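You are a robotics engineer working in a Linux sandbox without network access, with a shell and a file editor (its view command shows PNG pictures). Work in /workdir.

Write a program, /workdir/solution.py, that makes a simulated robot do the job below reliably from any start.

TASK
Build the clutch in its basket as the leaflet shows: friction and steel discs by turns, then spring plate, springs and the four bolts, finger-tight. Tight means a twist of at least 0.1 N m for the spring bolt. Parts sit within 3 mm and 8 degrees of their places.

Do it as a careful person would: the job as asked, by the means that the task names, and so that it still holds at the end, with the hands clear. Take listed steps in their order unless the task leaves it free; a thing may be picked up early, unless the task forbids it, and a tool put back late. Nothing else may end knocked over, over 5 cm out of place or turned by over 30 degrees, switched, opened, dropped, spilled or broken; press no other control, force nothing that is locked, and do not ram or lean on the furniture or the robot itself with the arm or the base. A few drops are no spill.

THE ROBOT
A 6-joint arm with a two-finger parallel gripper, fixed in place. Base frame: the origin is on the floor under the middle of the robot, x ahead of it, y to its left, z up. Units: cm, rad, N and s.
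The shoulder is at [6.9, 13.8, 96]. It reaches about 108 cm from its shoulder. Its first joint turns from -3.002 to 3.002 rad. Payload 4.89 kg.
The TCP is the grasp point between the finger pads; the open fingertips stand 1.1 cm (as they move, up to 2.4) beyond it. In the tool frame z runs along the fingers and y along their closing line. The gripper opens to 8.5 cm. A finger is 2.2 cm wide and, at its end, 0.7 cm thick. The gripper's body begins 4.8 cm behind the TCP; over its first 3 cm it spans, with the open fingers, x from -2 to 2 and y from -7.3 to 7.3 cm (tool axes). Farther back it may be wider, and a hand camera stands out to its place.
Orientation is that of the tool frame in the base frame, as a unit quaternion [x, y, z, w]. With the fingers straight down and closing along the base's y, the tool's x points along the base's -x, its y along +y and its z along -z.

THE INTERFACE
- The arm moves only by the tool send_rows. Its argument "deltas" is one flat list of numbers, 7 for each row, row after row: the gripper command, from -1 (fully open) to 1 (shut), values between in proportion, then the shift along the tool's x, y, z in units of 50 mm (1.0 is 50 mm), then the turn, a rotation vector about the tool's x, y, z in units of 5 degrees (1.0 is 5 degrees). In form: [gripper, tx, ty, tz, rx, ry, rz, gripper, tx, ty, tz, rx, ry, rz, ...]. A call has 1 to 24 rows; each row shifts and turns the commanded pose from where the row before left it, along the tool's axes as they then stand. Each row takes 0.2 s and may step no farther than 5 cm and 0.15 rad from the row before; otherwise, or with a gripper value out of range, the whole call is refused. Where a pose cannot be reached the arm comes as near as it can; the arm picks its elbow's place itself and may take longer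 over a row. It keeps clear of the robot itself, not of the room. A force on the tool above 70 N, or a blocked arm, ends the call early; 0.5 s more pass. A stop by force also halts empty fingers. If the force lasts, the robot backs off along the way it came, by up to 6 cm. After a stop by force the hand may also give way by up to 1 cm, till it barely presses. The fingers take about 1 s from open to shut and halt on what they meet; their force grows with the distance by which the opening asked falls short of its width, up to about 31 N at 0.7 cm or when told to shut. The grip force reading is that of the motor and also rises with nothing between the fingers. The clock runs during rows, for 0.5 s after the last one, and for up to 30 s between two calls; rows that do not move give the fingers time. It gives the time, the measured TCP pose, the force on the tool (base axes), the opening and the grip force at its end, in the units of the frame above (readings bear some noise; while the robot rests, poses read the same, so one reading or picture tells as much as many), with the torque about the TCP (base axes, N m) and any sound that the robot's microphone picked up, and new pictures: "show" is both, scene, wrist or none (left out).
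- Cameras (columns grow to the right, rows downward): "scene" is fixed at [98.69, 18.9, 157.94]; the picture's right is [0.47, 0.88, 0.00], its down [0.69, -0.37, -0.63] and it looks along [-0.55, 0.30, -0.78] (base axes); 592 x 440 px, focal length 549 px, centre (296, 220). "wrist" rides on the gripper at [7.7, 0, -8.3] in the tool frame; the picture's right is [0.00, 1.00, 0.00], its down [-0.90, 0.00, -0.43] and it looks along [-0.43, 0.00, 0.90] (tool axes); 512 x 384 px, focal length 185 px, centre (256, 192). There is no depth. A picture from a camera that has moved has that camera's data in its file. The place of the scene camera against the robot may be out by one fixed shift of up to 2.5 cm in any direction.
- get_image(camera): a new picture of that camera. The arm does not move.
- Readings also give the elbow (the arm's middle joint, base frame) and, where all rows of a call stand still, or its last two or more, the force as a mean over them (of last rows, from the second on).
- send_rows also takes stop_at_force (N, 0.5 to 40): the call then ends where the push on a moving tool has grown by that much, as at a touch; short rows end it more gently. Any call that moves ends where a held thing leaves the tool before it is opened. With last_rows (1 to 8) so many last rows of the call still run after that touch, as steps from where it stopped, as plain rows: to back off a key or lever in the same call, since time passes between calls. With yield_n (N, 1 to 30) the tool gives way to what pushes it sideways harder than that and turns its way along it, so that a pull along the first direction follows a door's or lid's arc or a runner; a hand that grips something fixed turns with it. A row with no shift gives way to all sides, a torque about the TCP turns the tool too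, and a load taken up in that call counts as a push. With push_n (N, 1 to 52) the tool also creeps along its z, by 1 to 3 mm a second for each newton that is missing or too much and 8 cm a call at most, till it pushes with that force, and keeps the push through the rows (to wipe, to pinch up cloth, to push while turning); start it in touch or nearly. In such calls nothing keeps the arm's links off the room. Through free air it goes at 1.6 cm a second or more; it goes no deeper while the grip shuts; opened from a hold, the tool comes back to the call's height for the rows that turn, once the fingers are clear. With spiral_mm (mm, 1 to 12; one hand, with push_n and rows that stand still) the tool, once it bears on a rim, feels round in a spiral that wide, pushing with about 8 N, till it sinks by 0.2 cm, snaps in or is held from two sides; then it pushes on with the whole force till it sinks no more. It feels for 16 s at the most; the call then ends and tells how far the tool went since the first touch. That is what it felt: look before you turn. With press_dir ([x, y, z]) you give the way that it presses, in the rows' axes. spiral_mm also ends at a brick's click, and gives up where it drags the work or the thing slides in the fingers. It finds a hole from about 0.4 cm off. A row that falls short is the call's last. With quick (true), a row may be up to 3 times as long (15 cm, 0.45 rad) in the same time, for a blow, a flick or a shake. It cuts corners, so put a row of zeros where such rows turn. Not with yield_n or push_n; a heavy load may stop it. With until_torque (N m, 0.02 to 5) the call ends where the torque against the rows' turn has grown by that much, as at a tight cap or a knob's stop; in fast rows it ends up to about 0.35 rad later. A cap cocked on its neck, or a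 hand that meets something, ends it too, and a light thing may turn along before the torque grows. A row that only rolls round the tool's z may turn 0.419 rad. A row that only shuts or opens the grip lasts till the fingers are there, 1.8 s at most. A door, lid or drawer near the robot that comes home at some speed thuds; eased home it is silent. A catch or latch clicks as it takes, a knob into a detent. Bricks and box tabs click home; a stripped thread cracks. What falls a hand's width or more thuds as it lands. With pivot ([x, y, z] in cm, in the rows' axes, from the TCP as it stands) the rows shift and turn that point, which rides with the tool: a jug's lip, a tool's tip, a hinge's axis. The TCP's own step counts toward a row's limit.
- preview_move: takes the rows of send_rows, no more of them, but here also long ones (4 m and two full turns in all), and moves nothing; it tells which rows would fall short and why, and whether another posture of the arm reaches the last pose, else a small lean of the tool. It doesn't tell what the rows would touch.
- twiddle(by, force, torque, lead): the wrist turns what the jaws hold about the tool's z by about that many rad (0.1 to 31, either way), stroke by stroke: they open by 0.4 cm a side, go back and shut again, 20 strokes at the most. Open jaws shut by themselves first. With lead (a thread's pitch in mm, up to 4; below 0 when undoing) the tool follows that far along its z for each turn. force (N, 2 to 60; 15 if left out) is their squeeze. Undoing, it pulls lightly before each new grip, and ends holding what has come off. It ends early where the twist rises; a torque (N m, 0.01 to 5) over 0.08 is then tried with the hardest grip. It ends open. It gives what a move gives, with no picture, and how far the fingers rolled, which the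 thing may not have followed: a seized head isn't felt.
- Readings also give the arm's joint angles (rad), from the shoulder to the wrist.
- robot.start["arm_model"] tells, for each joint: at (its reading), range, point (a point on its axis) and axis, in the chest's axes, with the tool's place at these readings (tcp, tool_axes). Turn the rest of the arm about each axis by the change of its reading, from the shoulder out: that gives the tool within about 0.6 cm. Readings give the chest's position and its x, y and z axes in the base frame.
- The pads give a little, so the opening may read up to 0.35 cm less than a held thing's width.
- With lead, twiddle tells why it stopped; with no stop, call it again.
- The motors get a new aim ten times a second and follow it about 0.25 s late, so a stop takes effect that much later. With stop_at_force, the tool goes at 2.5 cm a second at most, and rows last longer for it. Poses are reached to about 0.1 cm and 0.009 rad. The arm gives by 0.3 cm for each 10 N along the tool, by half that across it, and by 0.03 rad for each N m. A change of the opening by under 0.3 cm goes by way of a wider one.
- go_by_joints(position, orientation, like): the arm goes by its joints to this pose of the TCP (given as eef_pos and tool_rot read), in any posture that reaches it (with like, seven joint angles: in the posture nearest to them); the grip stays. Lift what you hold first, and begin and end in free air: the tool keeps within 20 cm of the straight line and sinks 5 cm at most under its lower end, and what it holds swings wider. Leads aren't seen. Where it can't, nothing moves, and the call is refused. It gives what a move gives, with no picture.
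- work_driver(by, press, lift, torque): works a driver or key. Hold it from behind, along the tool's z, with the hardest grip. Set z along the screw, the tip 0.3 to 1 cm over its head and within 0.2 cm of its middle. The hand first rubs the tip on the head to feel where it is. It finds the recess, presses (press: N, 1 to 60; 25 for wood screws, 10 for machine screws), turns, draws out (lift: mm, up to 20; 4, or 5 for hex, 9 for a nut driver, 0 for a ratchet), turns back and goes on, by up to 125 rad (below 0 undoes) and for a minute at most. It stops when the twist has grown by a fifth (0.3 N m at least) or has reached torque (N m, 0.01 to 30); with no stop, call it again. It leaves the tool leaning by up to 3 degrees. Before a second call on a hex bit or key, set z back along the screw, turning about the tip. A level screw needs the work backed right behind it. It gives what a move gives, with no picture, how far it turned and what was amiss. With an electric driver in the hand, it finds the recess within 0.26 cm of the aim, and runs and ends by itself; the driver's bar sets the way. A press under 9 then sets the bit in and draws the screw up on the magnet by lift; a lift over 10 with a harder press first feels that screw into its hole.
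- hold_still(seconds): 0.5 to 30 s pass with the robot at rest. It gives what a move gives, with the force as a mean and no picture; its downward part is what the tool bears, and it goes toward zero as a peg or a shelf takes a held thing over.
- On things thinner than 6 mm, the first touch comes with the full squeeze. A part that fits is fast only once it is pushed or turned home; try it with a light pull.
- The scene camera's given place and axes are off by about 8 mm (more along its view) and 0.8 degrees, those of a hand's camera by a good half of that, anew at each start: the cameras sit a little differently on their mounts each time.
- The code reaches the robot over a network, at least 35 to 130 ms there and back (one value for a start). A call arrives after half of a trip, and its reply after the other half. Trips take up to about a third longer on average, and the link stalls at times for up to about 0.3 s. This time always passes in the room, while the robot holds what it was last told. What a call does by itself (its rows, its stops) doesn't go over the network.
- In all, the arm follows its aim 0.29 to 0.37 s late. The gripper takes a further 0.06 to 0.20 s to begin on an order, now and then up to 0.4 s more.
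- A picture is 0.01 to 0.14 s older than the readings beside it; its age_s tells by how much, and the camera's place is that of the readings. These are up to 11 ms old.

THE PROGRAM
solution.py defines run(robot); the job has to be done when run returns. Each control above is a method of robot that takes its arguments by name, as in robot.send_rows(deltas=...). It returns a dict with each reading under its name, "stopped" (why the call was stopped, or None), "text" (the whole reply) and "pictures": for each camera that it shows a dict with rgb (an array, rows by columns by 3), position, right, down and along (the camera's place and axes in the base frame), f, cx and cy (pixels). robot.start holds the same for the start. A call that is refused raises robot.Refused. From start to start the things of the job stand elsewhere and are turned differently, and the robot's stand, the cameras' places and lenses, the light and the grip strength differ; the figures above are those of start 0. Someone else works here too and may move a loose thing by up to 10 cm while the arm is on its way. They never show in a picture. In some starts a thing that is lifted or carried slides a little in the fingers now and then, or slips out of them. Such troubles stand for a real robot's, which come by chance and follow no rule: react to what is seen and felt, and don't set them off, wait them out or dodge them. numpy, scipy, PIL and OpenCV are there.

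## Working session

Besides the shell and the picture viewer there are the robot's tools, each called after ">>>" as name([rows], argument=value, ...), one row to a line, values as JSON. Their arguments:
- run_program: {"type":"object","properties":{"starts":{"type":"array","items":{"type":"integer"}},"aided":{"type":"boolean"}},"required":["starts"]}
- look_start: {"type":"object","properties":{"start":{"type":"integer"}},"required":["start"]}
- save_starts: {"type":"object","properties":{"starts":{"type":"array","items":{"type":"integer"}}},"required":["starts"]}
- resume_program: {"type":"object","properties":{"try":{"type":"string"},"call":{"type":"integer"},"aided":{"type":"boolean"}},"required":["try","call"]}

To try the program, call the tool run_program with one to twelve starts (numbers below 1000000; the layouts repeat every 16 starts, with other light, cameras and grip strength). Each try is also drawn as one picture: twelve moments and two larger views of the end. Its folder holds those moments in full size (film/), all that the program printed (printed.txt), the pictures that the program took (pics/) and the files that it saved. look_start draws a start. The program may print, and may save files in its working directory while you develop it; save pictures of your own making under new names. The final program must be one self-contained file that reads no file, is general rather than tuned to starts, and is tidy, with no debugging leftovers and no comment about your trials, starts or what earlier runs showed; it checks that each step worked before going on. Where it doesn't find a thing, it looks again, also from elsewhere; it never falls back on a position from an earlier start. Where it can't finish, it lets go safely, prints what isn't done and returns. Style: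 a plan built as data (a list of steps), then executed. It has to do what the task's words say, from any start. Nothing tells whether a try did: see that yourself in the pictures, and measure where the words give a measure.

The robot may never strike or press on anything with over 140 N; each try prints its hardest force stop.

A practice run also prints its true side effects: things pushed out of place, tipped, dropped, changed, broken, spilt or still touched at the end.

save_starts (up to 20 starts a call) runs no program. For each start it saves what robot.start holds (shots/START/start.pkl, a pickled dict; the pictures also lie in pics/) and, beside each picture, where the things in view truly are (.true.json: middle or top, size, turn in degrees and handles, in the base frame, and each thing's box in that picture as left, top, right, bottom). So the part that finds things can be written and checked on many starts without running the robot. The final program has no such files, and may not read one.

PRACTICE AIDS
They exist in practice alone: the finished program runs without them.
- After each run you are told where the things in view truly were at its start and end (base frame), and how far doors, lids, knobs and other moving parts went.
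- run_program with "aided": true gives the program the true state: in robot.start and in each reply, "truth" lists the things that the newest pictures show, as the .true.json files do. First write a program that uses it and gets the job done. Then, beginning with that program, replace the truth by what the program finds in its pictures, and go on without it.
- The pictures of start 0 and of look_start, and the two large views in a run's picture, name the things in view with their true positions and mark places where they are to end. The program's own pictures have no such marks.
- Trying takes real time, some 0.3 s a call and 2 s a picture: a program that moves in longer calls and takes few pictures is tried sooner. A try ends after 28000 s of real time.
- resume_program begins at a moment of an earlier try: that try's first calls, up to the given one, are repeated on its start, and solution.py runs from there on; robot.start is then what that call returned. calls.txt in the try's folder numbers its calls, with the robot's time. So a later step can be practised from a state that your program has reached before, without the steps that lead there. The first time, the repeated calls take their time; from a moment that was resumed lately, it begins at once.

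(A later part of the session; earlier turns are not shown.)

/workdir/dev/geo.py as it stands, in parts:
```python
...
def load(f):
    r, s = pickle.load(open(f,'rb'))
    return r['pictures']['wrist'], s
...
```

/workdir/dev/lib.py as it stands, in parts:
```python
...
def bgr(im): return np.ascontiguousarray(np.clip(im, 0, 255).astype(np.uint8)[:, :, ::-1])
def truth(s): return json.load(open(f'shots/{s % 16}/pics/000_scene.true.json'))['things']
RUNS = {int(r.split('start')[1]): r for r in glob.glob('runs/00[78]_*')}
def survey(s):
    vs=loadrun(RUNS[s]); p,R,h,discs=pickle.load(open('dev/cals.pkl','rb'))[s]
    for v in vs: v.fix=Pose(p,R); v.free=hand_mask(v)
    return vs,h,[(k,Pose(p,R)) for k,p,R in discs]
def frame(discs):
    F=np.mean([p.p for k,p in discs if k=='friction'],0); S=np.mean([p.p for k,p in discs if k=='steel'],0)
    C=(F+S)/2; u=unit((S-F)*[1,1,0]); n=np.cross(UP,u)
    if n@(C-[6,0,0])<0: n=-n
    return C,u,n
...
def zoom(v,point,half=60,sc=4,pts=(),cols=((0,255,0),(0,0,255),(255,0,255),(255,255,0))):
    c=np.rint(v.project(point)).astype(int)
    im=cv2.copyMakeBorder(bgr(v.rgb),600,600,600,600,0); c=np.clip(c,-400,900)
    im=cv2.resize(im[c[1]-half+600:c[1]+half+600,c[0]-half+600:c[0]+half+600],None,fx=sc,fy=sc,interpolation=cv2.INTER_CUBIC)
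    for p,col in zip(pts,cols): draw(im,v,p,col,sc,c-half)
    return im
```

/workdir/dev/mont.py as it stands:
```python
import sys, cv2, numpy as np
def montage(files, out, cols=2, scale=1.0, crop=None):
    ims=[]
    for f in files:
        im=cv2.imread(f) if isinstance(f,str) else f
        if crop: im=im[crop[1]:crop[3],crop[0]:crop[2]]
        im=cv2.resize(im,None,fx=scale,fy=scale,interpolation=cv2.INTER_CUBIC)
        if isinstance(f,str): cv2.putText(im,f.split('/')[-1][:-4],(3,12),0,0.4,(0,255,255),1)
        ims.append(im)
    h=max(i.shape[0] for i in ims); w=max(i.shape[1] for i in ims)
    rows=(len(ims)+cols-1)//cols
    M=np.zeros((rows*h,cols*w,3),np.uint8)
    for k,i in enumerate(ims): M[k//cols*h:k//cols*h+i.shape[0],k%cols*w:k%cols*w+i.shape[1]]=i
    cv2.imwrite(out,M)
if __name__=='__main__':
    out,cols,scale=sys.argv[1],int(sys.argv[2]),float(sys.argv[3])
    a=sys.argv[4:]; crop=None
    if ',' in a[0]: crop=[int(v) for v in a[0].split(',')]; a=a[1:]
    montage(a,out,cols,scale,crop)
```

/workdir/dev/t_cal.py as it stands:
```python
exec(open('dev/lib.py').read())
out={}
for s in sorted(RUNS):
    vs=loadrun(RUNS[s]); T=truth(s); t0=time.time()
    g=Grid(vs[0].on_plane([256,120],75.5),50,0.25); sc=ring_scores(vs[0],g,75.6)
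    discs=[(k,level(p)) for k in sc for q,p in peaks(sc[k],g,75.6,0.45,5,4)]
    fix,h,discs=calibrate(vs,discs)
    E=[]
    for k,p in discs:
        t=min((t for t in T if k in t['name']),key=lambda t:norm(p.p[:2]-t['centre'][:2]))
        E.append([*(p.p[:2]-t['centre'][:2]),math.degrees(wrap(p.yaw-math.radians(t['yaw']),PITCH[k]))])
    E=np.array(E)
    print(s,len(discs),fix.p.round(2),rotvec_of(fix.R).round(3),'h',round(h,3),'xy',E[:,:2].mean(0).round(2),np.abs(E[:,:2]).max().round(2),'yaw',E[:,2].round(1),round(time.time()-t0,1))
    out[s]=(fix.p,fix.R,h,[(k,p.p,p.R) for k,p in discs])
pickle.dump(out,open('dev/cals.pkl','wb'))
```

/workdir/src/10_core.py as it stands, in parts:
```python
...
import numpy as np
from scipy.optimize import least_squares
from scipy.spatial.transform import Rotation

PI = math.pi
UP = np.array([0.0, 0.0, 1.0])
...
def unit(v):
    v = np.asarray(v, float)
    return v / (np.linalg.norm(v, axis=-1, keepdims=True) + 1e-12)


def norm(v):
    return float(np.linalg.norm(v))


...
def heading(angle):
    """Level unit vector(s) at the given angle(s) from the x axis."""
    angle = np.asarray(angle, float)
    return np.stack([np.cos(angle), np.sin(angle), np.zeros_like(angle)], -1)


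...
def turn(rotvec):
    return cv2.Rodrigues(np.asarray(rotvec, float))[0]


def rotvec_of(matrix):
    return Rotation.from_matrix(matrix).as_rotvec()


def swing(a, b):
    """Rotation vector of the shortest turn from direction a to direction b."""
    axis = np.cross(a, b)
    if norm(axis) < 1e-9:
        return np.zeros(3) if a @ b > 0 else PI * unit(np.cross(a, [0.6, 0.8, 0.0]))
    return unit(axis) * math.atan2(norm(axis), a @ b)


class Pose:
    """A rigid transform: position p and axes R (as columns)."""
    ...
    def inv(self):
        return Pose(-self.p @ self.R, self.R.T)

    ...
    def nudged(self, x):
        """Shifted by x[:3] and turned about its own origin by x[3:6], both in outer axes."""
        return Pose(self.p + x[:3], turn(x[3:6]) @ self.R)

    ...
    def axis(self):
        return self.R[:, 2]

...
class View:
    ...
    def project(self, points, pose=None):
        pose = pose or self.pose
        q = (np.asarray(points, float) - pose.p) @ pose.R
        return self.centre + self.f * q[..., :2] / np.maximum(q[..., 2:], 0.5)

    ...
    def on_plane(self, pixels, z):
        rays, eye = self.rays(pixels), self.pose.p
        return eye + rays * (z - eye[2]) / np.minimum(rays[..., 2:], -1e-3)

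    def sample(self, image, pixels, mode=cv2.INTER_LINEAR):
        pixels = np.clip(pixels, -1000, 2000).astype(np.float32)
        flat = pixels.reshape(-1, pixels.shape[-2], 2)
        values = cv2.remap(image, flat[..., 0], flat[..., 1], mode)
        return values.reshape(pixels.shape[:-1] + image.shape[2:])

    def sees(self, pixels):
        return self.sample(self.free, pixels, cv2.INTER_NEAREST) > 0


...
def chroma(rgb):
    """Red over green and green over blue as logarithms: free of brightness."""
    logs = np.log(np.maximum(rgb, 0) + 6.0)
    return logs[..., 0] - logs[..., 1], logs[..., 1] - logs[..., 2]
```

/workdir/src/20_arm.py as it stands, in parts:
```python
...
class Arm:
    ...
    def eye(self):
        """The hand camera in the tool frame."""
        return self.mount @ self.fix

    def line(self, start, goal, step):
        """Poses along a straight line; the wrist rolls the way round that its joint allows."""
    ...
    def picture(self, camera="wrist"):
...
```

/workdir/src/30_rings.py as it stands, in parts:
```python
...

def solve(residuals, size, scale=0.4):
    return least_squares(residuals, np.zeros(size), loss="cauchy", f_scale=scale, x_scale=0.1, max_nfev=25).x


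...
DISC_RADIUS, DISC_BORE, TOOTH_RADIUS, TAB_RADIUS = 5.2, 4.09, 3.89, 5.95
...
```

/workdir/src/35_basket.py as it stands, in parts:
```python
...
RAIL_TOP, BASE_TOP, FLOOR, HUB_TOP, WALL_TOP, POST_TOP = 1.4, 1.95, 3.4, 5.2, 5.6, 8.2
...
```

View /workdir/m0.png

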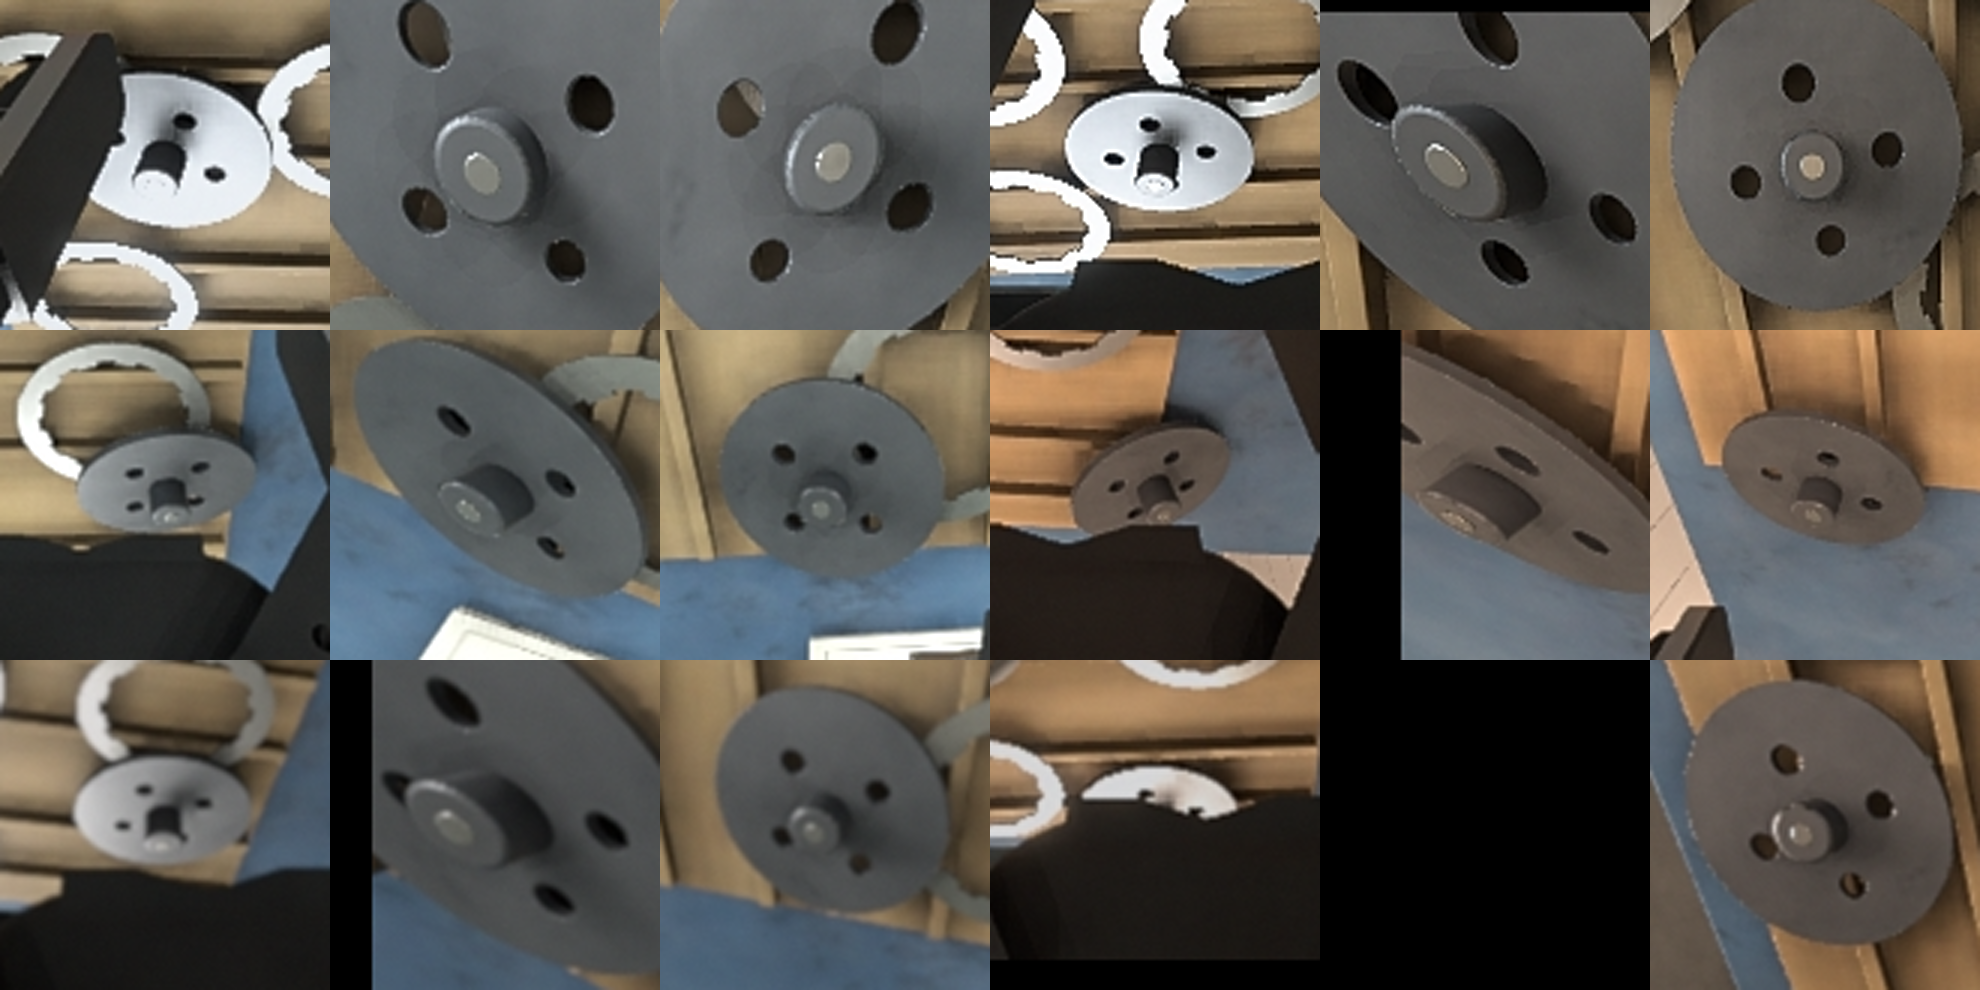

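View /workdir/m1.png

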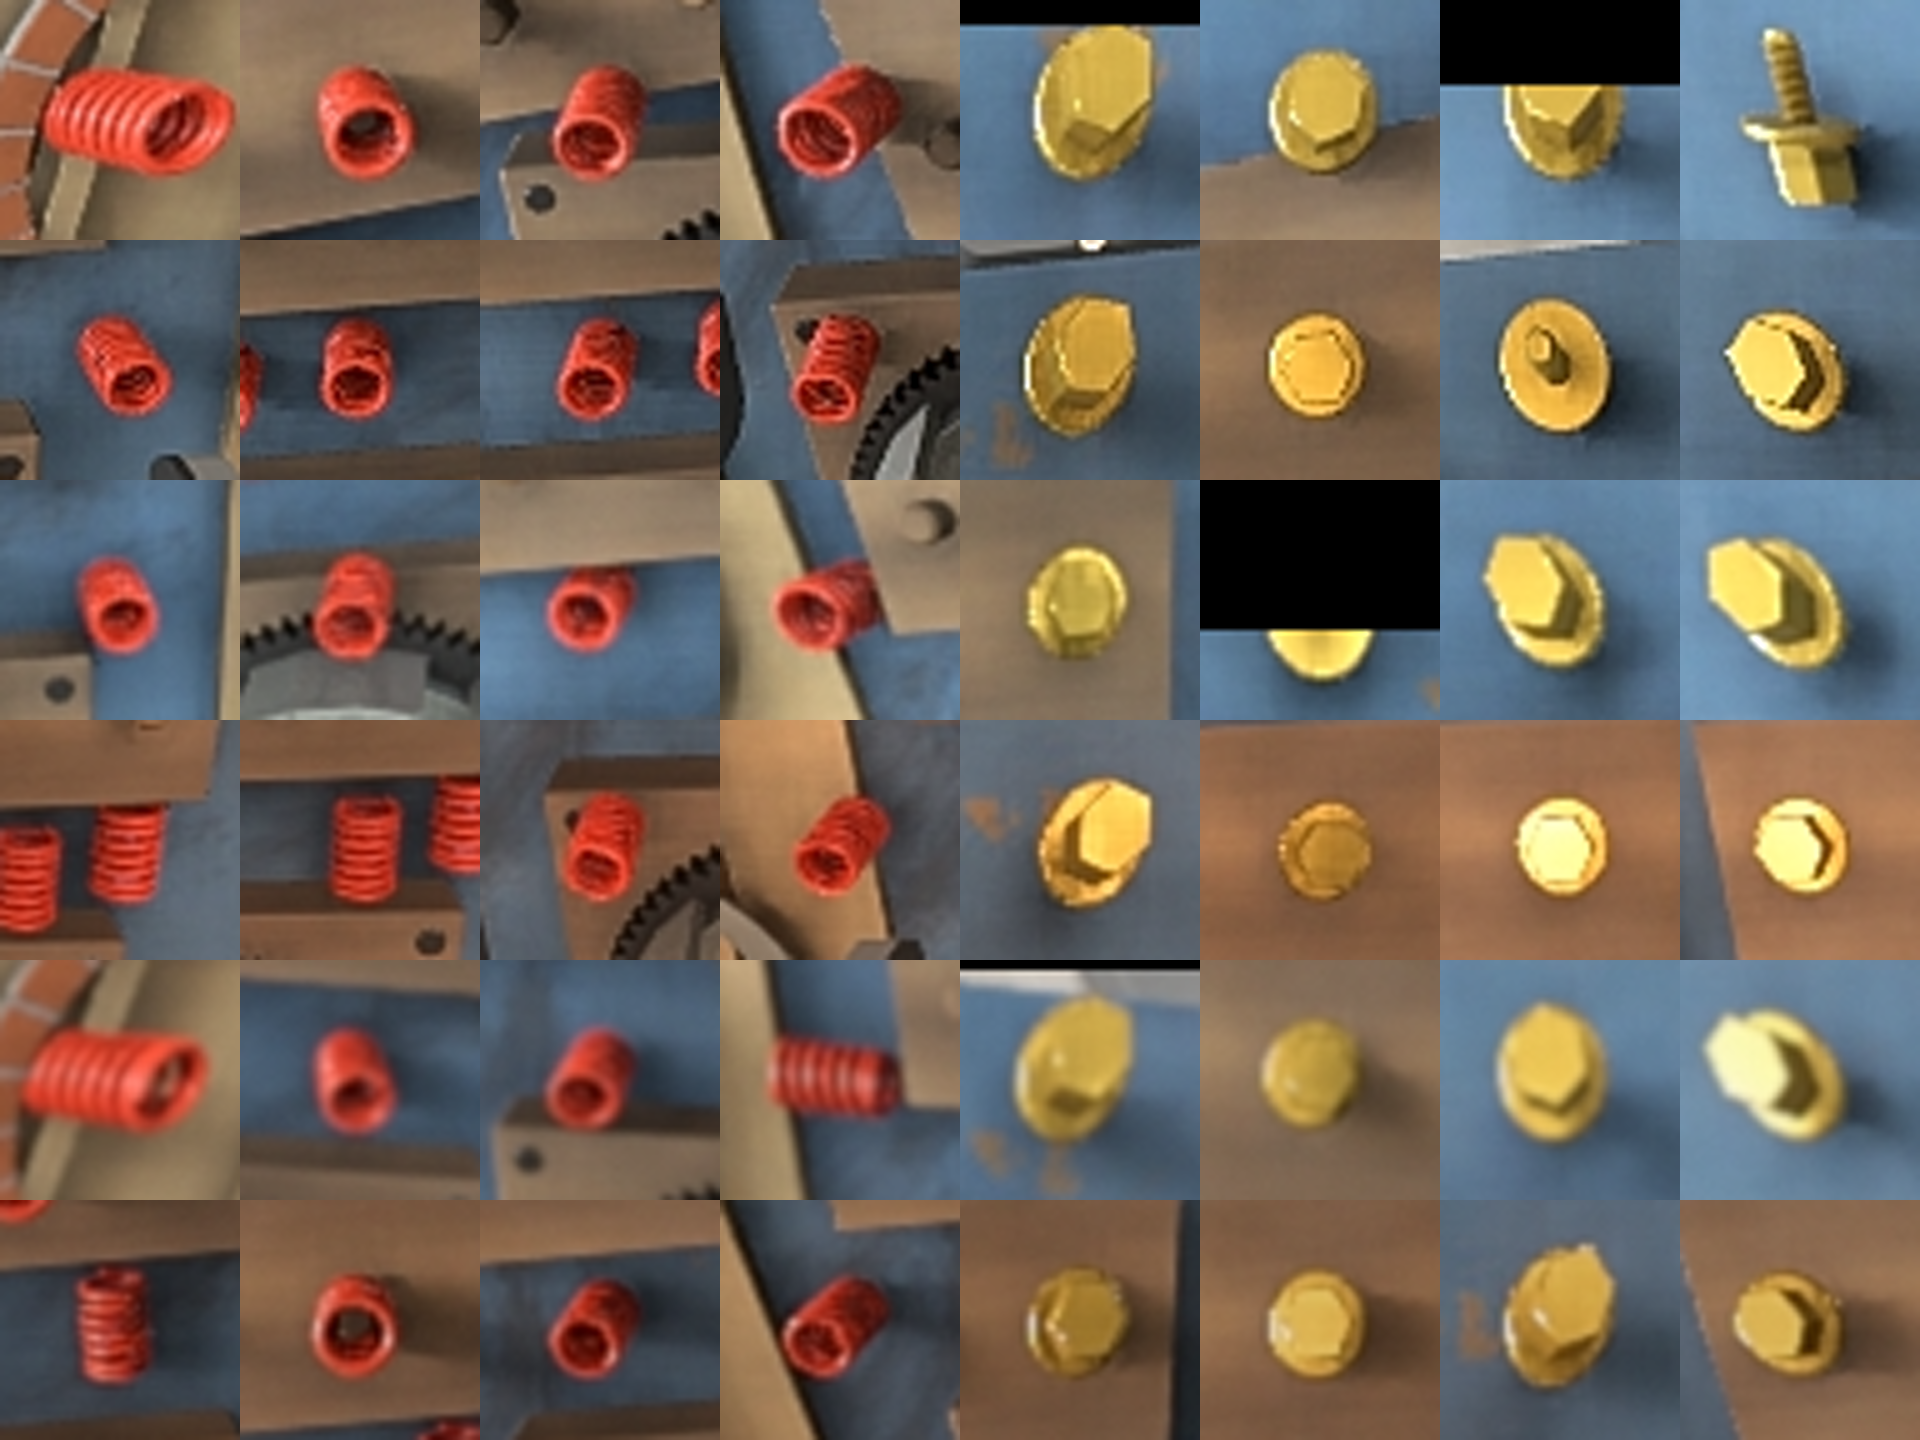

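```bash
cd /workdir && cat >> dev/lib.py <<'E'
def basket_of(s): return Pose(*pickle.load(open('dev/baskets.pkl','rb'))[s])
E
cat > dev/t_x.py <<'E'
exec(open('dev/lib.py').read())
ims=[]; sc=[]
for s in sorted(RUNS):
    vs,h,discs=survey(s); B=basket_of(s)
    pts=B(np.multiply.outer([1.5,2.5,3.5,4.5],heading(np.arange(36)*PI/18))+[0,0,4])
    g=[np.median(v.sample(v.rgb,v.project(pts)).reshape(-1,3),0) for v in (vs[0],vs[2],vs[4])]
    gain=np.mean(g,0); gain=gain[1]/gain
    print(s,np.round(g).tolist(),gain.round(2))
    v=vs[3]; rgb=v.rgb*gain; a,b=chroma(cv2.GaussianBlur(rgb,(0,0),0.6))
    P=np.zeros((400,400,3),np.uint8)+40
    x=np.clip(((a+0.7)*140),0,399).astype(int); y=np.clip(399-((b+0.7)*140),0,399).astype(int)
    m=v.free>0
    P[y[m],x[m]]=bgr(rgb)[m]
    for t in (0,.5,1,1.5): cv2.line(P,(int((t+.7)*140),0),(int((t+.7)*140),399),(90,90,90)); cv2.line(P,(0,399-int((t+.7)*140)),(399,399-int((t+.7)*140)),(90,90,90))
    sc.append(P)
    ims.append(cv2.cvtColor(np.clip((b-0.4*a+0.2)*200,0,255).astype(np.uint8)[:220],cv2.COLOR_GRAY2BGR))
montage(sc,'m0.png',4); montage(ims,'m1.png',3)
E
python3 dev/t_x.py
```

```text
5 [[80.0, 81.0, 76.0], [61.0, 62.0, 58.0], [79.0, 80.0, 76.0]] [1.02 1.   1.06]
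12 [[112.0, 108.0, 94.0], [76.0, 73.0, 63.0], [117.0, 111.0, 97.0]] [0.96 1.   1.15]
14 [[84.0, 78.0, 67.0], [72.0, 66.0, 57.0], [86.0, 79.0, 68.0]] [0.92 1.   1.16]
17 [[85.0, 81.0, 72.0], [68.0, 64.0, 56.0], [83.0, 78.0, 69.0]] [0.95 1.   1.13]
18 [[120.0, 124.0, 117.0], [88.0, 91.0, 86.0], [119.0, 123.0, 116.0]] [1.03 1.   1.06]
19 [[97.0, 91.0, 79.0], [80.0, 75.0, 66.0], [98.0, 92.0, 80.0]] [0.94 1.   1.15]
20 [[124.0, 105.0, 88.0], [103.0, 87.0, 72.0], [134.0, 113.0, 95.0]] [0.85 1.   1.2 ]
23 [[87.0, 80.0, 73.0], [67.0, 62.0, 55.0], [75.0, 69.0, 63.0]] [0.92 1.   1.1 ]
24 [[84.0, 77.0, 67.0], [52.0, 48.0, 40.0], [86.0, 80.0, 69.0]] [0.92 1.   1.16]
26 [[90.0, 90.0, 83.0], [60.0, 60.0, 55.0], [86.0, 86.0, 80.0]] [1.   1.   1.08]
27 [[98.0, 88.0, 75.0], [77.0, 70.0, 59.0], [112.0, 100.0, 84.0]] [0.9  1.   1.19]
31 [[70.0, 63.0, 55.0], [47.0, 42.0, 35.0], [76.0, 68.0, 59.0]] [0.9  1.   1.16]
```

View /workdir/m0.png

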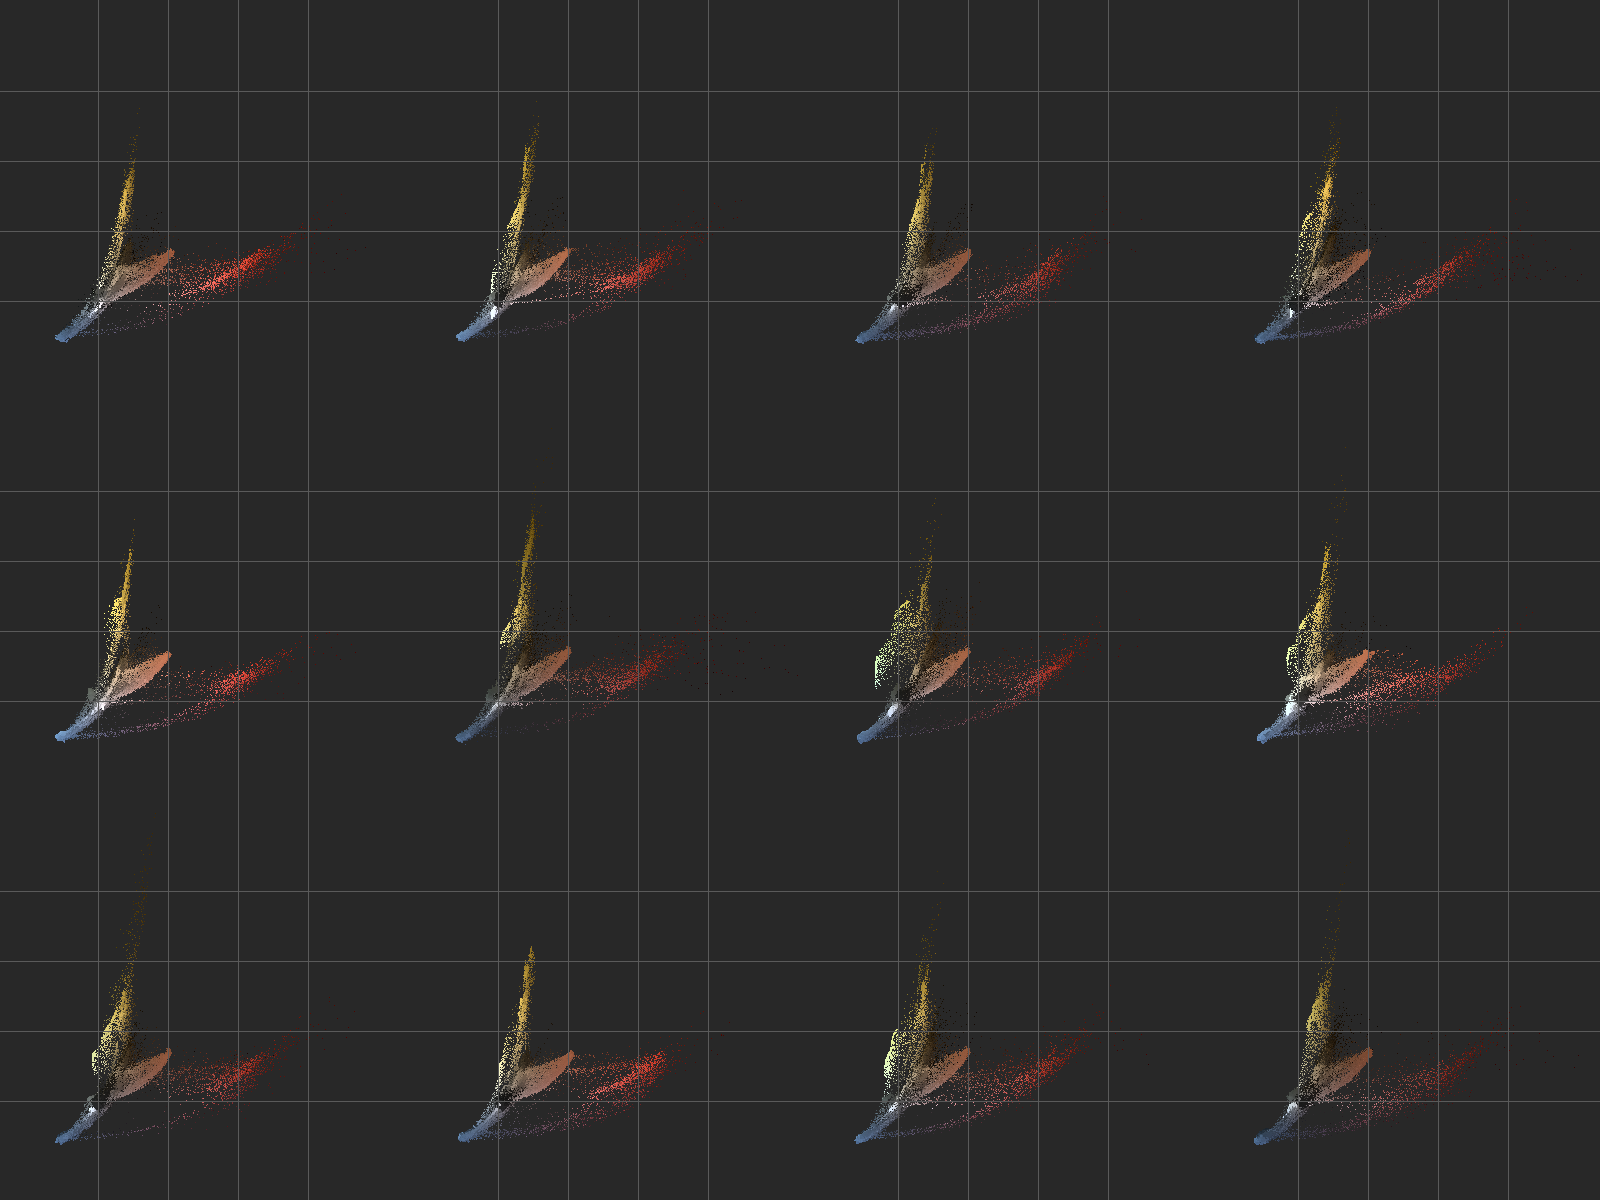

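View /workdir/m1.png

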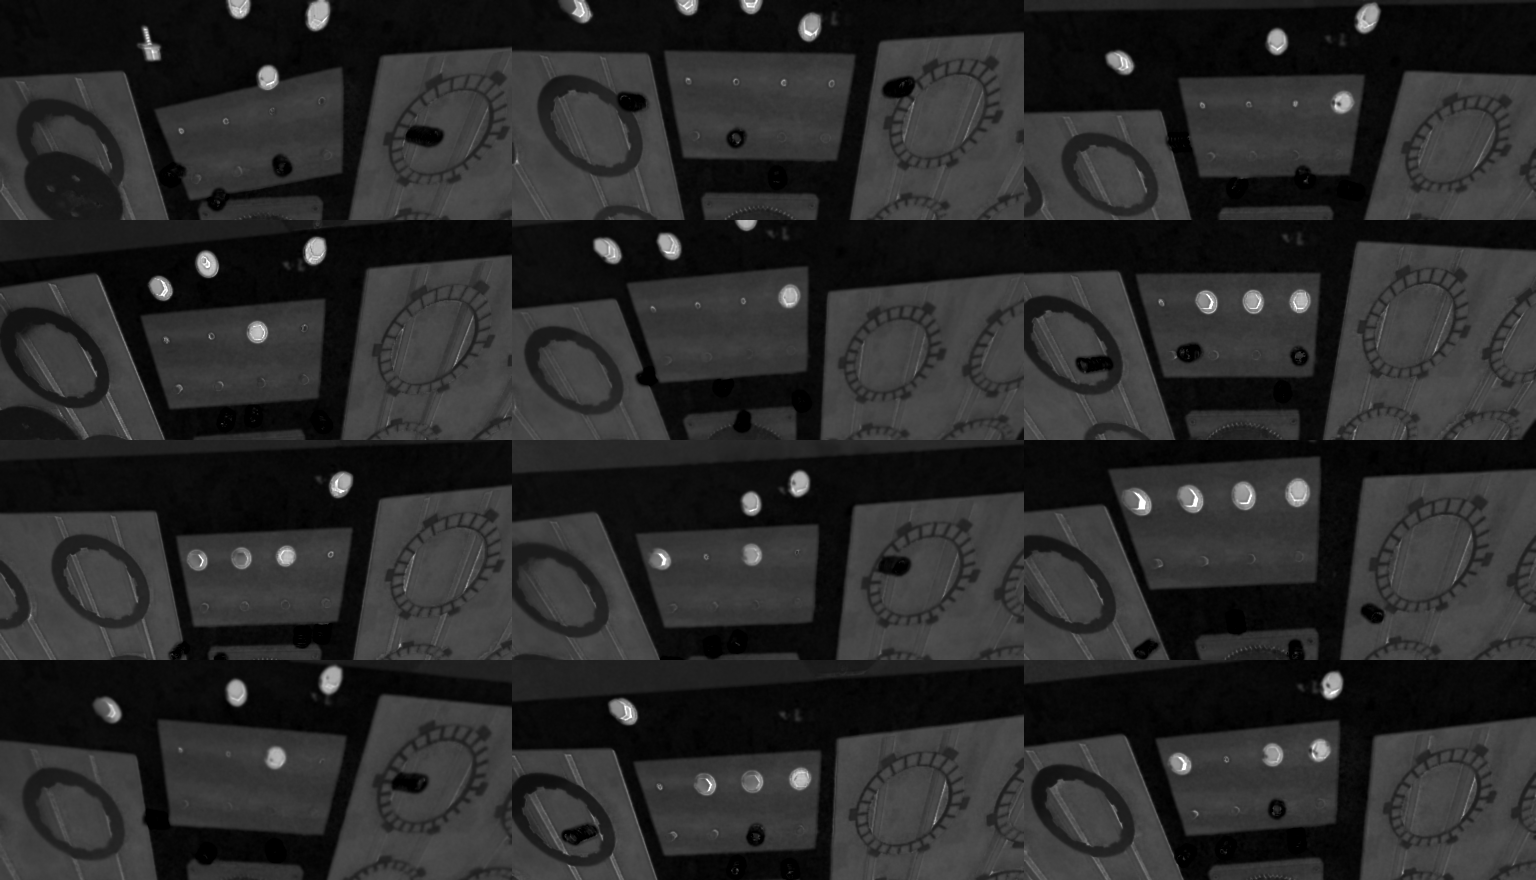

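```bash
cd /workdir && cat > src/40_small.py <<'E'


# ---------------------------------------------------------------- springs and bolts, by their coloured silhouettes

# Solids of revolution about each part's z axis: (inner radius, outer radius, bottom, top).
SHAPES = {
    "friction": [(DISC_BORE, 5.6, -0.3, 0.0)],
    "steel": [(TOOTH_RADIUS, DISC_RADIUS, -0.2, 0.0)],
    "plate": [(0.0, DISC_RADIUS, -0.5, 0.0), (0.0, 1.1, 0.0, 1.6)],
    "spring": [(0.0, 0.825, -1.25, 1.25)],
    "bolt": [(0.0, 0.3, -1.15, 0.0), (0.0, 0.95, 0.0, 0.15), (0.0, 0.64, 0.15, 1.15)],
}
TINT = {"spring": (1.0, 0.40), "bolt": (-1.0, 0.30)}
RIM = heading(np.arange(20) * PI / 10)


def tint(view, kind):
    """Above zero where the picture has the colour of springs or of bolts."""
    sign, least = TINT[kind]
    red, yellow = chroma(cv2.GaussianBlur(view.rgb, (0, 0), 0.5) + 6.0)
    return sign * (red - yellow) - least


def rims(kind):
    return [np.vstack([outer * RIM + z * UP for z in heights]) for _, outer, *heights in SHAPES[kind]]


def hulls(view, pieces, pose):
    """The convex outline of each piece in the picture."""
    corners = [view.project(pose(piece)) for piece in pieces]
    return [c[cv2.convexHull(c.astype(np.float32), returnPoints=False)[:, 0]] for c in corners]


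def beyond(outlines, pixels):
    """How many pixels outside the outlines each pixel lies; below zero inside."""
    distances = []
    for corners in outlines:
        normals = unit(np.roll(corners, -1, 0) - corners)[:, ::-1] * [1, -1]
        distances.append((pixels @ normals.T - np.sum(normals * corners, 1)).max(1))
    return np.min(distances, 0)


def silhouette(view, kind, pose, margin=0):
    mask = np.zeros(view.free.shape, np.uint8)
    for corners in hulls(view, rims(kind), pose):
        cv2.fillConvexPoly(mask, np.rint(np.clip(corners, -2000, 2000) * 16).astype(np.int32), 1, shift=4)
    return cv2.dilate(mask, np.ones((2 * margin + 1,) * 2, np.uint8)) > 0


class Blots:
    """The patches of one part's colour in a picture, with their outer borders."""

    def __init__(self, view, kind):
        self.view, self.kind = view, kind
        self.free = view.free.copy()
        fine = cv2.resize(tint(view, kind), None, fx=3, fy=3, interpolation=cv2.INTER_LINEAR) > 0
        fine = cv2.morphologyEx(fine.astype(np.uint8), cv2.MORPH_CLOSE, np.ones((7, 7), np.uint8))
        borders = [b for b in cv2.findContours(fine, cv2.RETR_EXTERNAL, cv2.CHAIN_APPROX_NONE)[0]
                   if cv2.contourArea(b) > 60]
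        self.mask = cv2.drawContours(np.zeros_like(fine), borders, -1, 1, -1)[1::3, 1::3] * self.free
        self.borders = np.vstack([np.full((1, 2), -9.0)] + [(b[::4, 0] - 1) / 3 for b in borders])

    def scale(self, point):
        return self.view.f / max((point - self.view.pose.p) @ self.view.pose.axis, 1.0)

    def strike(self, pose):
        """Takes a part that is accounted for out of the picture."""
        covered = silhouette(self.view, self.kind, pose, 2)
        self.mask[covered], self.free[covered] = 0, 0

    def border_near(self, pose, reach):
        pixels = self.borders[self.view.sample(self.free, self.borders[None], cv2.INTER_NEAREST)[0] > 0]
        outside = beyond(hulls(self.view, rims(self.kind), pose), pixels)
        return pixels[outside < reach * self.scale(pose.p)]

    def middles(self):
        depth = cv2.distanceTransform(self.mask, cv2.DIST_L2, 3)
        depth = cv2.GaussianBlur(depth, (0, 0), 1.0)
        return np.argwhere((depth > 1.5) & (depth >= cv2.dilate(depth, np.ones((7, 7)))))[:, ::-1].astype(float)

    def overlap(self, pose):
        """Areas in square cm: the part's silhouette in view, its coloured share, and colour just outside it."""
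        inside, around = (silhouette(self.view, self.kind, pose, m) & (self.free > 0) for m in (0, 3))
        counts = [inside.sum(), self.mask[inside].sum(), self.mask[around & ~inside].sum()]
        return np.array(counts, float) / self.scale(pose.p) ** 2


def fit_blots(blots, pose, spread=(1, 1, 1, 1, 1, 1e-5), reaches=(0.7, 0.3)):
    """Refines a spring's or bolt's pose; `spread` is its doubt along and about its own axes. Also rates the fit."""
    spread, prior, pieces = np.array(spread, float), pose, rims(blots[0].kind)
    for reach in reaches:
        seen = [(b.view, b.border_near(pose, reach), b.scale(pose.p)) for b in blots]
        seen = [entry for entry in seen if len(entry[1]) >= 6]
        if not seen:
            return pose, 0.0
        offset = prior.inv() @ pose
        so_far = np.r_[offset.p, rotvec_of(offset.R)] / spread

        def residuals(x):
            trial = pose @ Pose().nudged(x * spread)
            misses = [beyond(hulls(view, pieces, trial), pixels) for view, pixels, _ in seen]
            return np.concatenate(misses + [np.tile(0.15 * (so_far + x), 16)])

        x = solve(residuals, 6, 3.0 * reach, 12)
        closeness = np.exp(-0.5 * residuals(x)[:-96] ** 2).mean()
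        pose = pose @ Pose().nudged(x * spread)
    whole, coloured, spilt = sum(b.overlap(pose) for b in blots)
    return pose, closeness * coloured / (whole + spilt + 1e-6)


def along_axis(point, axis):
    return Pose(point, turn(swing(UP, unit(axis))))


def fit_afresh(blots, point):
    """The best fit near a point, whichever way the part lies."""
    kind = blots[0].kind
    ring = heading(np.arange(6) * PI / 6) if kind == "spring" else heading(np.arange(8) * PI / 4) - 0.35 * UP
    axes = [UP, *ring] + [-UP] * (kind == "bolt")
    nearest = sorted(blots, key=lambda b: -b.overlap(Pose(point))[1] * b.scale(point))[:3]
    trials = [fit_blots(nearest, along_axis(point, axis), reaches=(0.8,)) for axis in axes]
    best = sorted(trials, key=lambda trial: -trial[1])[:2]
    pose, rating = max((fit_blots(blots, pose) for pose, _ in best), key=lambda trial: trial[1])
    return along_axis(pose.p, -pose.axis if kind == "spring" and pose.axis[2] < 0 else pose.axis), rating


def find_small(views, kind, heights, allowed, known=()):
    """Every spring or bolt that two or more views agree on, as (pose, rating)."""
    blots, found = [Blots(view, kind) for view in views], []
    for pose in known:
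        for b in blots:
            b.strike(pose)
    tried = []
    for _ in range(8):
        rays = [b.view.on_plane(b.middles(), z) for b in blots for z in heights]
        points = np.vstack(rays)
        points = points[allowed(points)]
        for point in tried:
            points = points[np.linalg.norm(points - point, axis=1) > 1.2]
        if not len(points):
            break
        votes = 0.0
        for b in blots:
            pixels = b.view.project(points)[None]
            colour = b.view.sample(cv2.GaussianBlur(b.mask.astype(np.float32), (0, 0), 2.0), pixels)[0]
            votes = votes + (b.view.sample(b.free, pixels, cv2.INTER_NEAREST)[0] > 0) * (1.6 * colour - 0.6)
        if votes.max() < 1.15:
            break
        tried.append(points[votes.argmax()])
        pose, rating = fit_afresh(blots, tried[-1])
        if rating > 0.3 and heights[0] - 0.6 < pose.p[2] < heights[-1] + 0.6:
            found.append((pose, rating))
            for b in blots:
                b.strike(pose)
    return found
E
python3 - <<'E'
s=open('/workdir/src/30_rings.py').read()
s=s.replace('''def solve(residuals, size, scale=0.4):
    return least_squares(residuals, np.zeros(size), loss="cauchy", f_scale=scale, x_scale=0.1, max_nfev=25).x''','''def solve(residuals, size, scale=0.4, rounds=25):
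    """Robust least squares from zero, by damped and reweighted Gauss-Newton steps."""
    def cost(r):
        return np.log1p((r / scale) ** 2).sum()

    x, damping = np.zeros(size), 1e-3
    r = residuals(x)
    for _ in range(rounds):
        slopes = np.array([residuals(x + step) - r for step in 1e-4 * np.eye(size)]) / 1e-4
        weighted = slopes / (1 + (r / scale) ** 2)
        curve = weighted @ slopes.T
        for _ in range(6):
            step = -np.linalg.solve(curve + damping * np.diag(np.diag(curve)) + 1e-9 * np.eye(size), weighted @ r)
            trial = residuals(x + step)
            if cost(trial) <= cost(r):
                break
            damping *= 10
        else:
            break
        gain, x, r, damping = cost(r) - cost(trial), x + step, trial, damping / 4
        if gain < 2e-4 * cost(r):
            break
    return x''')
open('/workdir/src/30_rings.py','w').write(s)
s=open('/workdir/src/10_core.py').read()
s=s.replace("from scipy.optimize import least_squares\n","")
open('/workdir/src/10_core.py','w').write(s)
s=open('/workdir/src/35_basket.py').read()
s+='''

def grey_gains(views, basket):
    """Gains of red, green and blue that make the basket's bare metal grey."""
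    points = basket(np.multiply.outer([1.5, 2.5, 3.5, 4.5], heading(np.arange(36) * PI / 18)) + FLOOR * UP)
    colours = np.vstack([v.sample(v.rgb, v.project(points))[v.sees(v.project(points))] for v in views])
    return np.median(colours[:, 1:2] / np.maximum(colours, 1), 0).astype(np.float32)
'''
open('/workdir/src/35_basket.py','w').write(s)
E
cat >> dev/lib.py <<'E'
def survey2(s):
    vs,h,discs=survey(s); B=basket_of(s); g=grey_gains(vs,B)
    for v in vs: v.rgb=v.rgb*g
    return vs,h,discs,B
def taxis(t): return t['tilt']
E
cat > dev/t_s.py <<'E'
exec(open('dev/lib.py').read())
ims=[]
for s in sorted(RUNS):
    vs,h,discs,B=survey2(s); T=truth(s); C,u,n=frame(discs)
    off=np.median([p.p[:2]-min((t for t in T if k in t['name']),key=lambda t:norm(p.p[:2]-t['centre'][:2]))['centre'][:2] for k,p in discs],0)
    allowed=lambda p:(np.abs((p-C)@u)<45)&((p-B.p)@n<11)&((p-B.p)@n>-35)
    for kind,name in(('spring','clutch spring'),('bolt','spring bolt')):
        t0=time.time(); F=find_small(vs,kind,h-1.4+np.arange(0.7,4.1,0.3),allowed)
        print(s,kind,len(F),round(time.time()-t0,1))
        for p,q in F:
            t=min((t for t in T if t['name']==name),key=lambda t:norm(p.p-t['centre']))
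            e=p.p-t['centre']-[*off,h-75.4]
            bad=np.abs(e).max()>0.17 or abs(math.degrees(p.tilt)-t['tilt'])>6
            print('     ',e.round(2),'tilt',round(math.degrees(p.tilt)),t['tilt'],round(q,2),'<<<' if bad else '')
            if bad: ims+= [zoom(v,p.p,22,5,[p(np.vstack(rims(kind)))]) for v in vs[1:5]]
if ims: montage(ims[:48],'m0.png',8)
E
python3 dev/t_s.py; python3 dev/t_cal.py
```

```text
5 spring 4 4.9
      [0.02 0.08 0.02] tilt 4 0 0.77 
      [0.01 0.03 0.05] tilt 2 0 0.78 
      [0.02 0.04 0.05] tilt 3 0 0.81 
      [0.04 0.04 0.13] tilt 2 0 0.8 
5 bolt 7 19.5
      [0.1  0.16 0.08] tilt 35 6 0.38 <<<
      [-0.03 -0.45  0.49] tilt 128 0 0.43 <<<
      [-0.39 -0.23  0.53] tilt 117 0 0.46 <<<
      [-39.22  28.74  -0.16] tilt 148 0 0.38 <<<
      [-35.28  35.82   1.45] tilt 35 0 0.35 <<<
      [-39.14  33.19  -0.12] tilt 145 0 0.36 <<<
      [-38.34  25.41   0.04] tilt 25 0 0.49 <<<
12 spring 4 4.6
      [ 0.03 -0.06  0.13] tilt 2 0 0.69 
      [ 0.02 -0.04 -0.03] tilt 4 0 0.76 
      [-0.03 -0.05  0.03] tilt 4 0 0.76 
      [-0.03 -0.04 -0.13] tilt 4 0 0.57 
12 bolt 5 15.8
      [-0.26 -0.27  0.58] tilt 124 0 0.44 <<<
      [-0.41 -0.09 -0.19] tilt 68 0 0.37 <<<
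      [ 0.1  -0.31  0.7 ] tilt 139 0 0.5 <<<
      [-0.21 -0.07 -0.04] tilt 34 0 0.32 <<<
      [-39.73  34.72  -0.53] tilt 89 0 0.38 <<<
14 spring 4 4.2
      [ 0.07 -0.08  0.11] tilt 3 0 0.61 
      [0.02 0.02 0.09] tilt 89 90 0.75 
      [0.09 0.05 0.06] tilt 2 0 0.83 
      [-0.12 -0.01 -0.07] tilt 75 90 0.51 <<<
14 bolt 4 8.6
      [0.1  0.04 0.51] tilt 145 0 0.58 <<<
      [ 0.04 -0.33  0.61] tilt 129 0 0.36 <<<
      [ 0.01 -0.48  0.36] tilt 125 0 0.46 <<<
      [0.54 0.21 0.18] tilt 101 0 0.4 <<<
17 spring 4 3.8
      [-0.06 -0.02  0.11] tilt 2 0 0.75 
      [-0.03 -0.01  0.05] tilt 3 0 0.8 
      [ 0.03 -0.07  0.13] tilt 4 0 0.69 
      [-0.02  0.01  0.08] tilt 1 0 0.8 
17 bolt 4 13.1
      [0.03 0.13 0.53] tilt 154 0 0.6 <<<
      [ 0.02 -0.02 -0.4 ] tilt 14 180 0.39 <<<
      [-0.24 -0.27  0.55] tilt 122 0 0.43 <<<
      [0.05 0.07 0.42] tilt 161 0 0.35 <<<
18 spring 4 4.4
      [ 0.01 -0.1   0.12] tilt 3 0 0.68 
      [ 0.03 -0.06  0.08] tilt 3 0 0.65 
      [ 0.04 -0.01  0.11] tilt 2 0 0.75 
      [-0.04  0.05  0.03] tilt 6 0 0.63 
18 bolt 5 14.3
      [ 0.11 -0.01  0.51] tilt 147 0 0.58 <<<
      [-0.32 -0.1   0.58] tilt 127 0 0.43 <<<
      [-0.41  0.3  -0.07] tilt 119 180 0.45 <<<
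      [-0.3  -0.35  0.37] tilt 125 0 0.44 <<<
      [-5.26 48.05 -1.07] tilt 83 0 0.44 <<<
19 spring 4 4.7
      [-0.05 -0.06  0.15] tilt 2 0 0.72 
      [-0.03 -0.1  -0.04] tilt 5 0 0.77 
      [ 0.03 -0.03  0.07] tilt 2 0 0.75 
      [-0.02 -0.02 -0.13] tilt 9 11 0.7 
19 bolt 6 15.6
      [-0.04  0.01  0.  ] tilt 3 0 0.73 
      [ 0.04 -0.05  0.03] tilt 3 0 0.72 
      [-0.03  0.01  0.08] tilt 5 0 0.69 
      [-7.93 46.54 -1.26] tilt 147 0 0.37 <<<
      [-5.07 47.72 -0.86] tilt 88 0 0.4 <<<
      [-7.080e+00  4.776e+01  1.000e-02] tilt 111 0 0.53 <<<
20 spring 4 4.7
      [-0.07 -0.1   0.02] tilt 1 0 0.69 
      [-0.01 -0.2   0.32] tilt 77 90 0.7 <<<
      [-0.06 -0.11  0.12] tilt 3 0 0.83 
      [ 0.1  -0.12  0.24] tilt 79 90 0.74 <<<
20 bolt 4 10.1
      [-0.03 -0.11  0.04] tilt 5 0 0.74 
      [-0.03 -0.05  0.06] tilt 6 0 0.74 
      [-0.03 -0.06  0.04] tilt 3 0 0.7 
      [-0.03 -0.02 -0.07] tilt 23 0 0.45 <<<
23 spring 4 4.7
      [-0.02 -0.    0.03] tilt 87 90 0.76 
      [ 0.04 -0.04  0.1 ] tilt 2 0 0.67 
      [-0.02 -0.   -0.09] tilt 90 90 0.63 
      [ 0.06 -0.02  0.02] tilt 1 0 0.77 
23 bolt 7 16.2
      [-0.   0.   0.5] tilt 157 0 0.46 <<<
      [-0.24 -0.32  0.6 ] tilt 127 0 0.36 <<<
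      [-0.   -0.5   0.56] tilt 126 0 0.35 <<<
      [-0.02 -0.03  0.35] tilt 177 0 0.44 <<<
      [-37.89  34.57  -0.49] tilt 105 0 0.42 <<<
      [-37.07  31.29  -0.48] tilt 74 0 0.39 <<<
      [-37.28  27.24  -0.48] tilt 75 0 0.39 <<<
24 spring 4 4.8
      [0.08 0.02 0.04] tilt 89 90 0.73 
      [0.08 0.01 0.15] tilt 2 0 0.83 
      [-0.    0.    0.16] tilt 4 0 0.49 
      [ 0.    0.03 -0.01] tilt 3 0 0.76 
24 bolt 8 14.3
      [ 0.02  0.04 -0.04] tilt 8 0 0.58 <<<
      [0.02 0.15 0.55] tilt 146 0 0.56 <<<
      [-0.04  0.18  0.51] tilt 146 0 0.54 <<<
      [-0.04  0.08 -0.04] tilt 16 0 0.48 <<<
      [-39.18  31.79  -0.92] tilt 113 0 0.37 <<<
      [-35.5   23.31   1.12] tilt 41 0 0.36 <<<
      [-39.2   27.52  -0.5 ] tilt 141 0 0.36 <<<
      [-38.89  29.93   0.86] tilt 112 0 0.44 <<<
26 spring 4 5.0
      [ 0.04 -0.06  0.1 ] tilt 0 0 0.7 
      [ 0.08 -0.07  0.2 ] tilt 6 0 0.59 <<<
      [ 0.12 -0.    0.04] tilt 8 13 0.71 
      [-0.12 -0.01  0.09] tilt 69 90 0.59 <<<
26 bolt 4 17.9
      [-0.07  0.37  0.25] tilt 70 0 0.45 <<<
      [ 0.03 -0.38  0.63] tilt 131 0 0.37 <<<
      [ 0.34 -0.42  0.61] tilt 116 0 0.4 <<<
      [-42.89  26.38  -1.31] tilt 101 0 0.34 <<<
27 spring 4 3.0
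      [-0.01 -0.02  0.08] tilt 1 0 0.79 
      [0.03 0.   0.1 ] tilt 4 0 0.76 
      [ 0.   -0.01 -0.01] tilt 3 0 0.79 
      [-0.01 -0.06  0.14] tilt 2 0 0.57 
27 bolt 8 11.0
      [-0.02  0.03  0.01] tilt 4 0 0.69 
      [-0.01  0.19  0.58] tilt 144 0 0.57 <<<
      [0.01 0.16 0.57] tilt 145 0 0.58 <<<
      [-0.05 -0.43  0.52] tilt 122 0 0.43 <<<
      [-37.67  23.24  -1.01] tilt 87 0 0.36 <<<
      [-37.67  29.2   -1.09] tilt 103 0 0.34 <<<
      [-37.68  26.71   0.2 ] tilt 73 0 0.41 <<<
      [-39.19  21.57  -0.42] tilt 156 0 0.5 <<<
31 spring 4 3.1
      [ 0.03 -0.06  0.13] tilt 3 0 0.7 
      [ 0.1  -0.02  0.17] tilt 87 90 0.73 
      [ 0.03 -0.02  0.09] tilt 6 0 0.67 
      [ 0.02 -0.03 -0.  ] tilt 3 0 0.71 
31 bolt 4 7.4
      [0.08 0.04 0.55] tilt 146 0 0.56 <<<
      [0.02 0.05 0.54] tilt 148 0 0.55 <<<
      [-0.05 -0.43  0.48] tilt 128 0 0.39 <<<
      [ 0.02 -0.02  0.  ] tilt 4 0 0.54 
5 7 [-0.03 -0.16  1.28] [ 0.002 -0.002 -0.006] h 75.451 xy [-0.03 -0.23] 0.91 yaw [  0.1   0.2   0.6   0.2   0.3  -0.1 -12.8] 2.0
12 7 [ 0.13  0.04 -0.13] [ 0.003  0.003 -0.01 ] h 75.371 xy [-0.15 -0.07] 0.21 yaw [-0.1 -0.2 -0.2 -0.2  0.3 -0.2 -0.3] 1.4
14 7 [-0.45 -0.15  0.07] [-0.005  0.004  0.009] h 75.396 xy [0.1  0.08] 0.16 yaw [ 0.2  0.2  0.3  0.4 -0.4  0.5 -0.3] 1.4
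17 7 [0.1  0.43 0.73] [-0.006  0.001 -0.001] h 75.408 xy [ 0.13 -0.03] 0.17 yaw [-0.2 -0.1 -0.1 -0.1 -0.3  0.3  0.2] 1.5
18 7 [ 0.46  0.24 -1.13] [-0.002 -0.001  0.005] h 75.357 xy [ 0.12 -0.06] 0.14 yaw [ 0.3  0.3  0.4  0.4 -0.9 -0.4 -0.4] 1.6
19 7 [ 0.8   0.37 -0.88] [-0.001  0.004 -0.006] h 75.385 xy [-0.09  0.12] 0.17 yaw [ 0.1  0.4  0.6  0.4 -0.1 -0.1 -0.4] 1.6
20 7 [-0.1  -0.37 -0.52] [ 0.004 -0.012 -0.   ] h 75.381 xy [-0.06  0.16] 0.21 yaw [ 0.1  0.3  0.2  0.1 -0.2 -0.8 -0.1] 2.0
23 7 [0.65 0.24 0.57] [ 0.003 -0.005 -0.002] h 75.473 xy [ 0.02 -0.12] 0.17 yaw [0.2 0.2 0.1 0.4 0.1 0.2 0.4] 2.0
24 7 [0.31 0.05 0.83] [-0.005 -0.008  0.014] h 75.383 xy [-0.16 -0.1 ] 0.17 yaw [ 0.4  0.3  0.5  0.4 -0.6 -0.6  0.3] 1.8
26 7 [-0.65  0.18  0.2 ] [-0.     0.     0.002] h 75.357 xy [ 0.17 -0.04] 0.19 yaw [-0.2 -0.1 -0.  -0.1 -0.7 -0.3 -0.6] 2.0
27 7 [-0.35 -0.39  1.11] [-0.    -0.009  0.003] h 75.416 xy [ 0.14 -0.19] 0.23 yaw [-0.1 -0.1  0.  -0.1 -0.5 -0.4  0.3] 2.1
31 7 [-0.16 -0.08 -0.27] [ 0.003  0.006 -0.001] h 75.387 xy [0.09 0.04] 0.11 yaw [0.1 0.2 0.1 0.1 0.  0.6 0.2] 2.1
```

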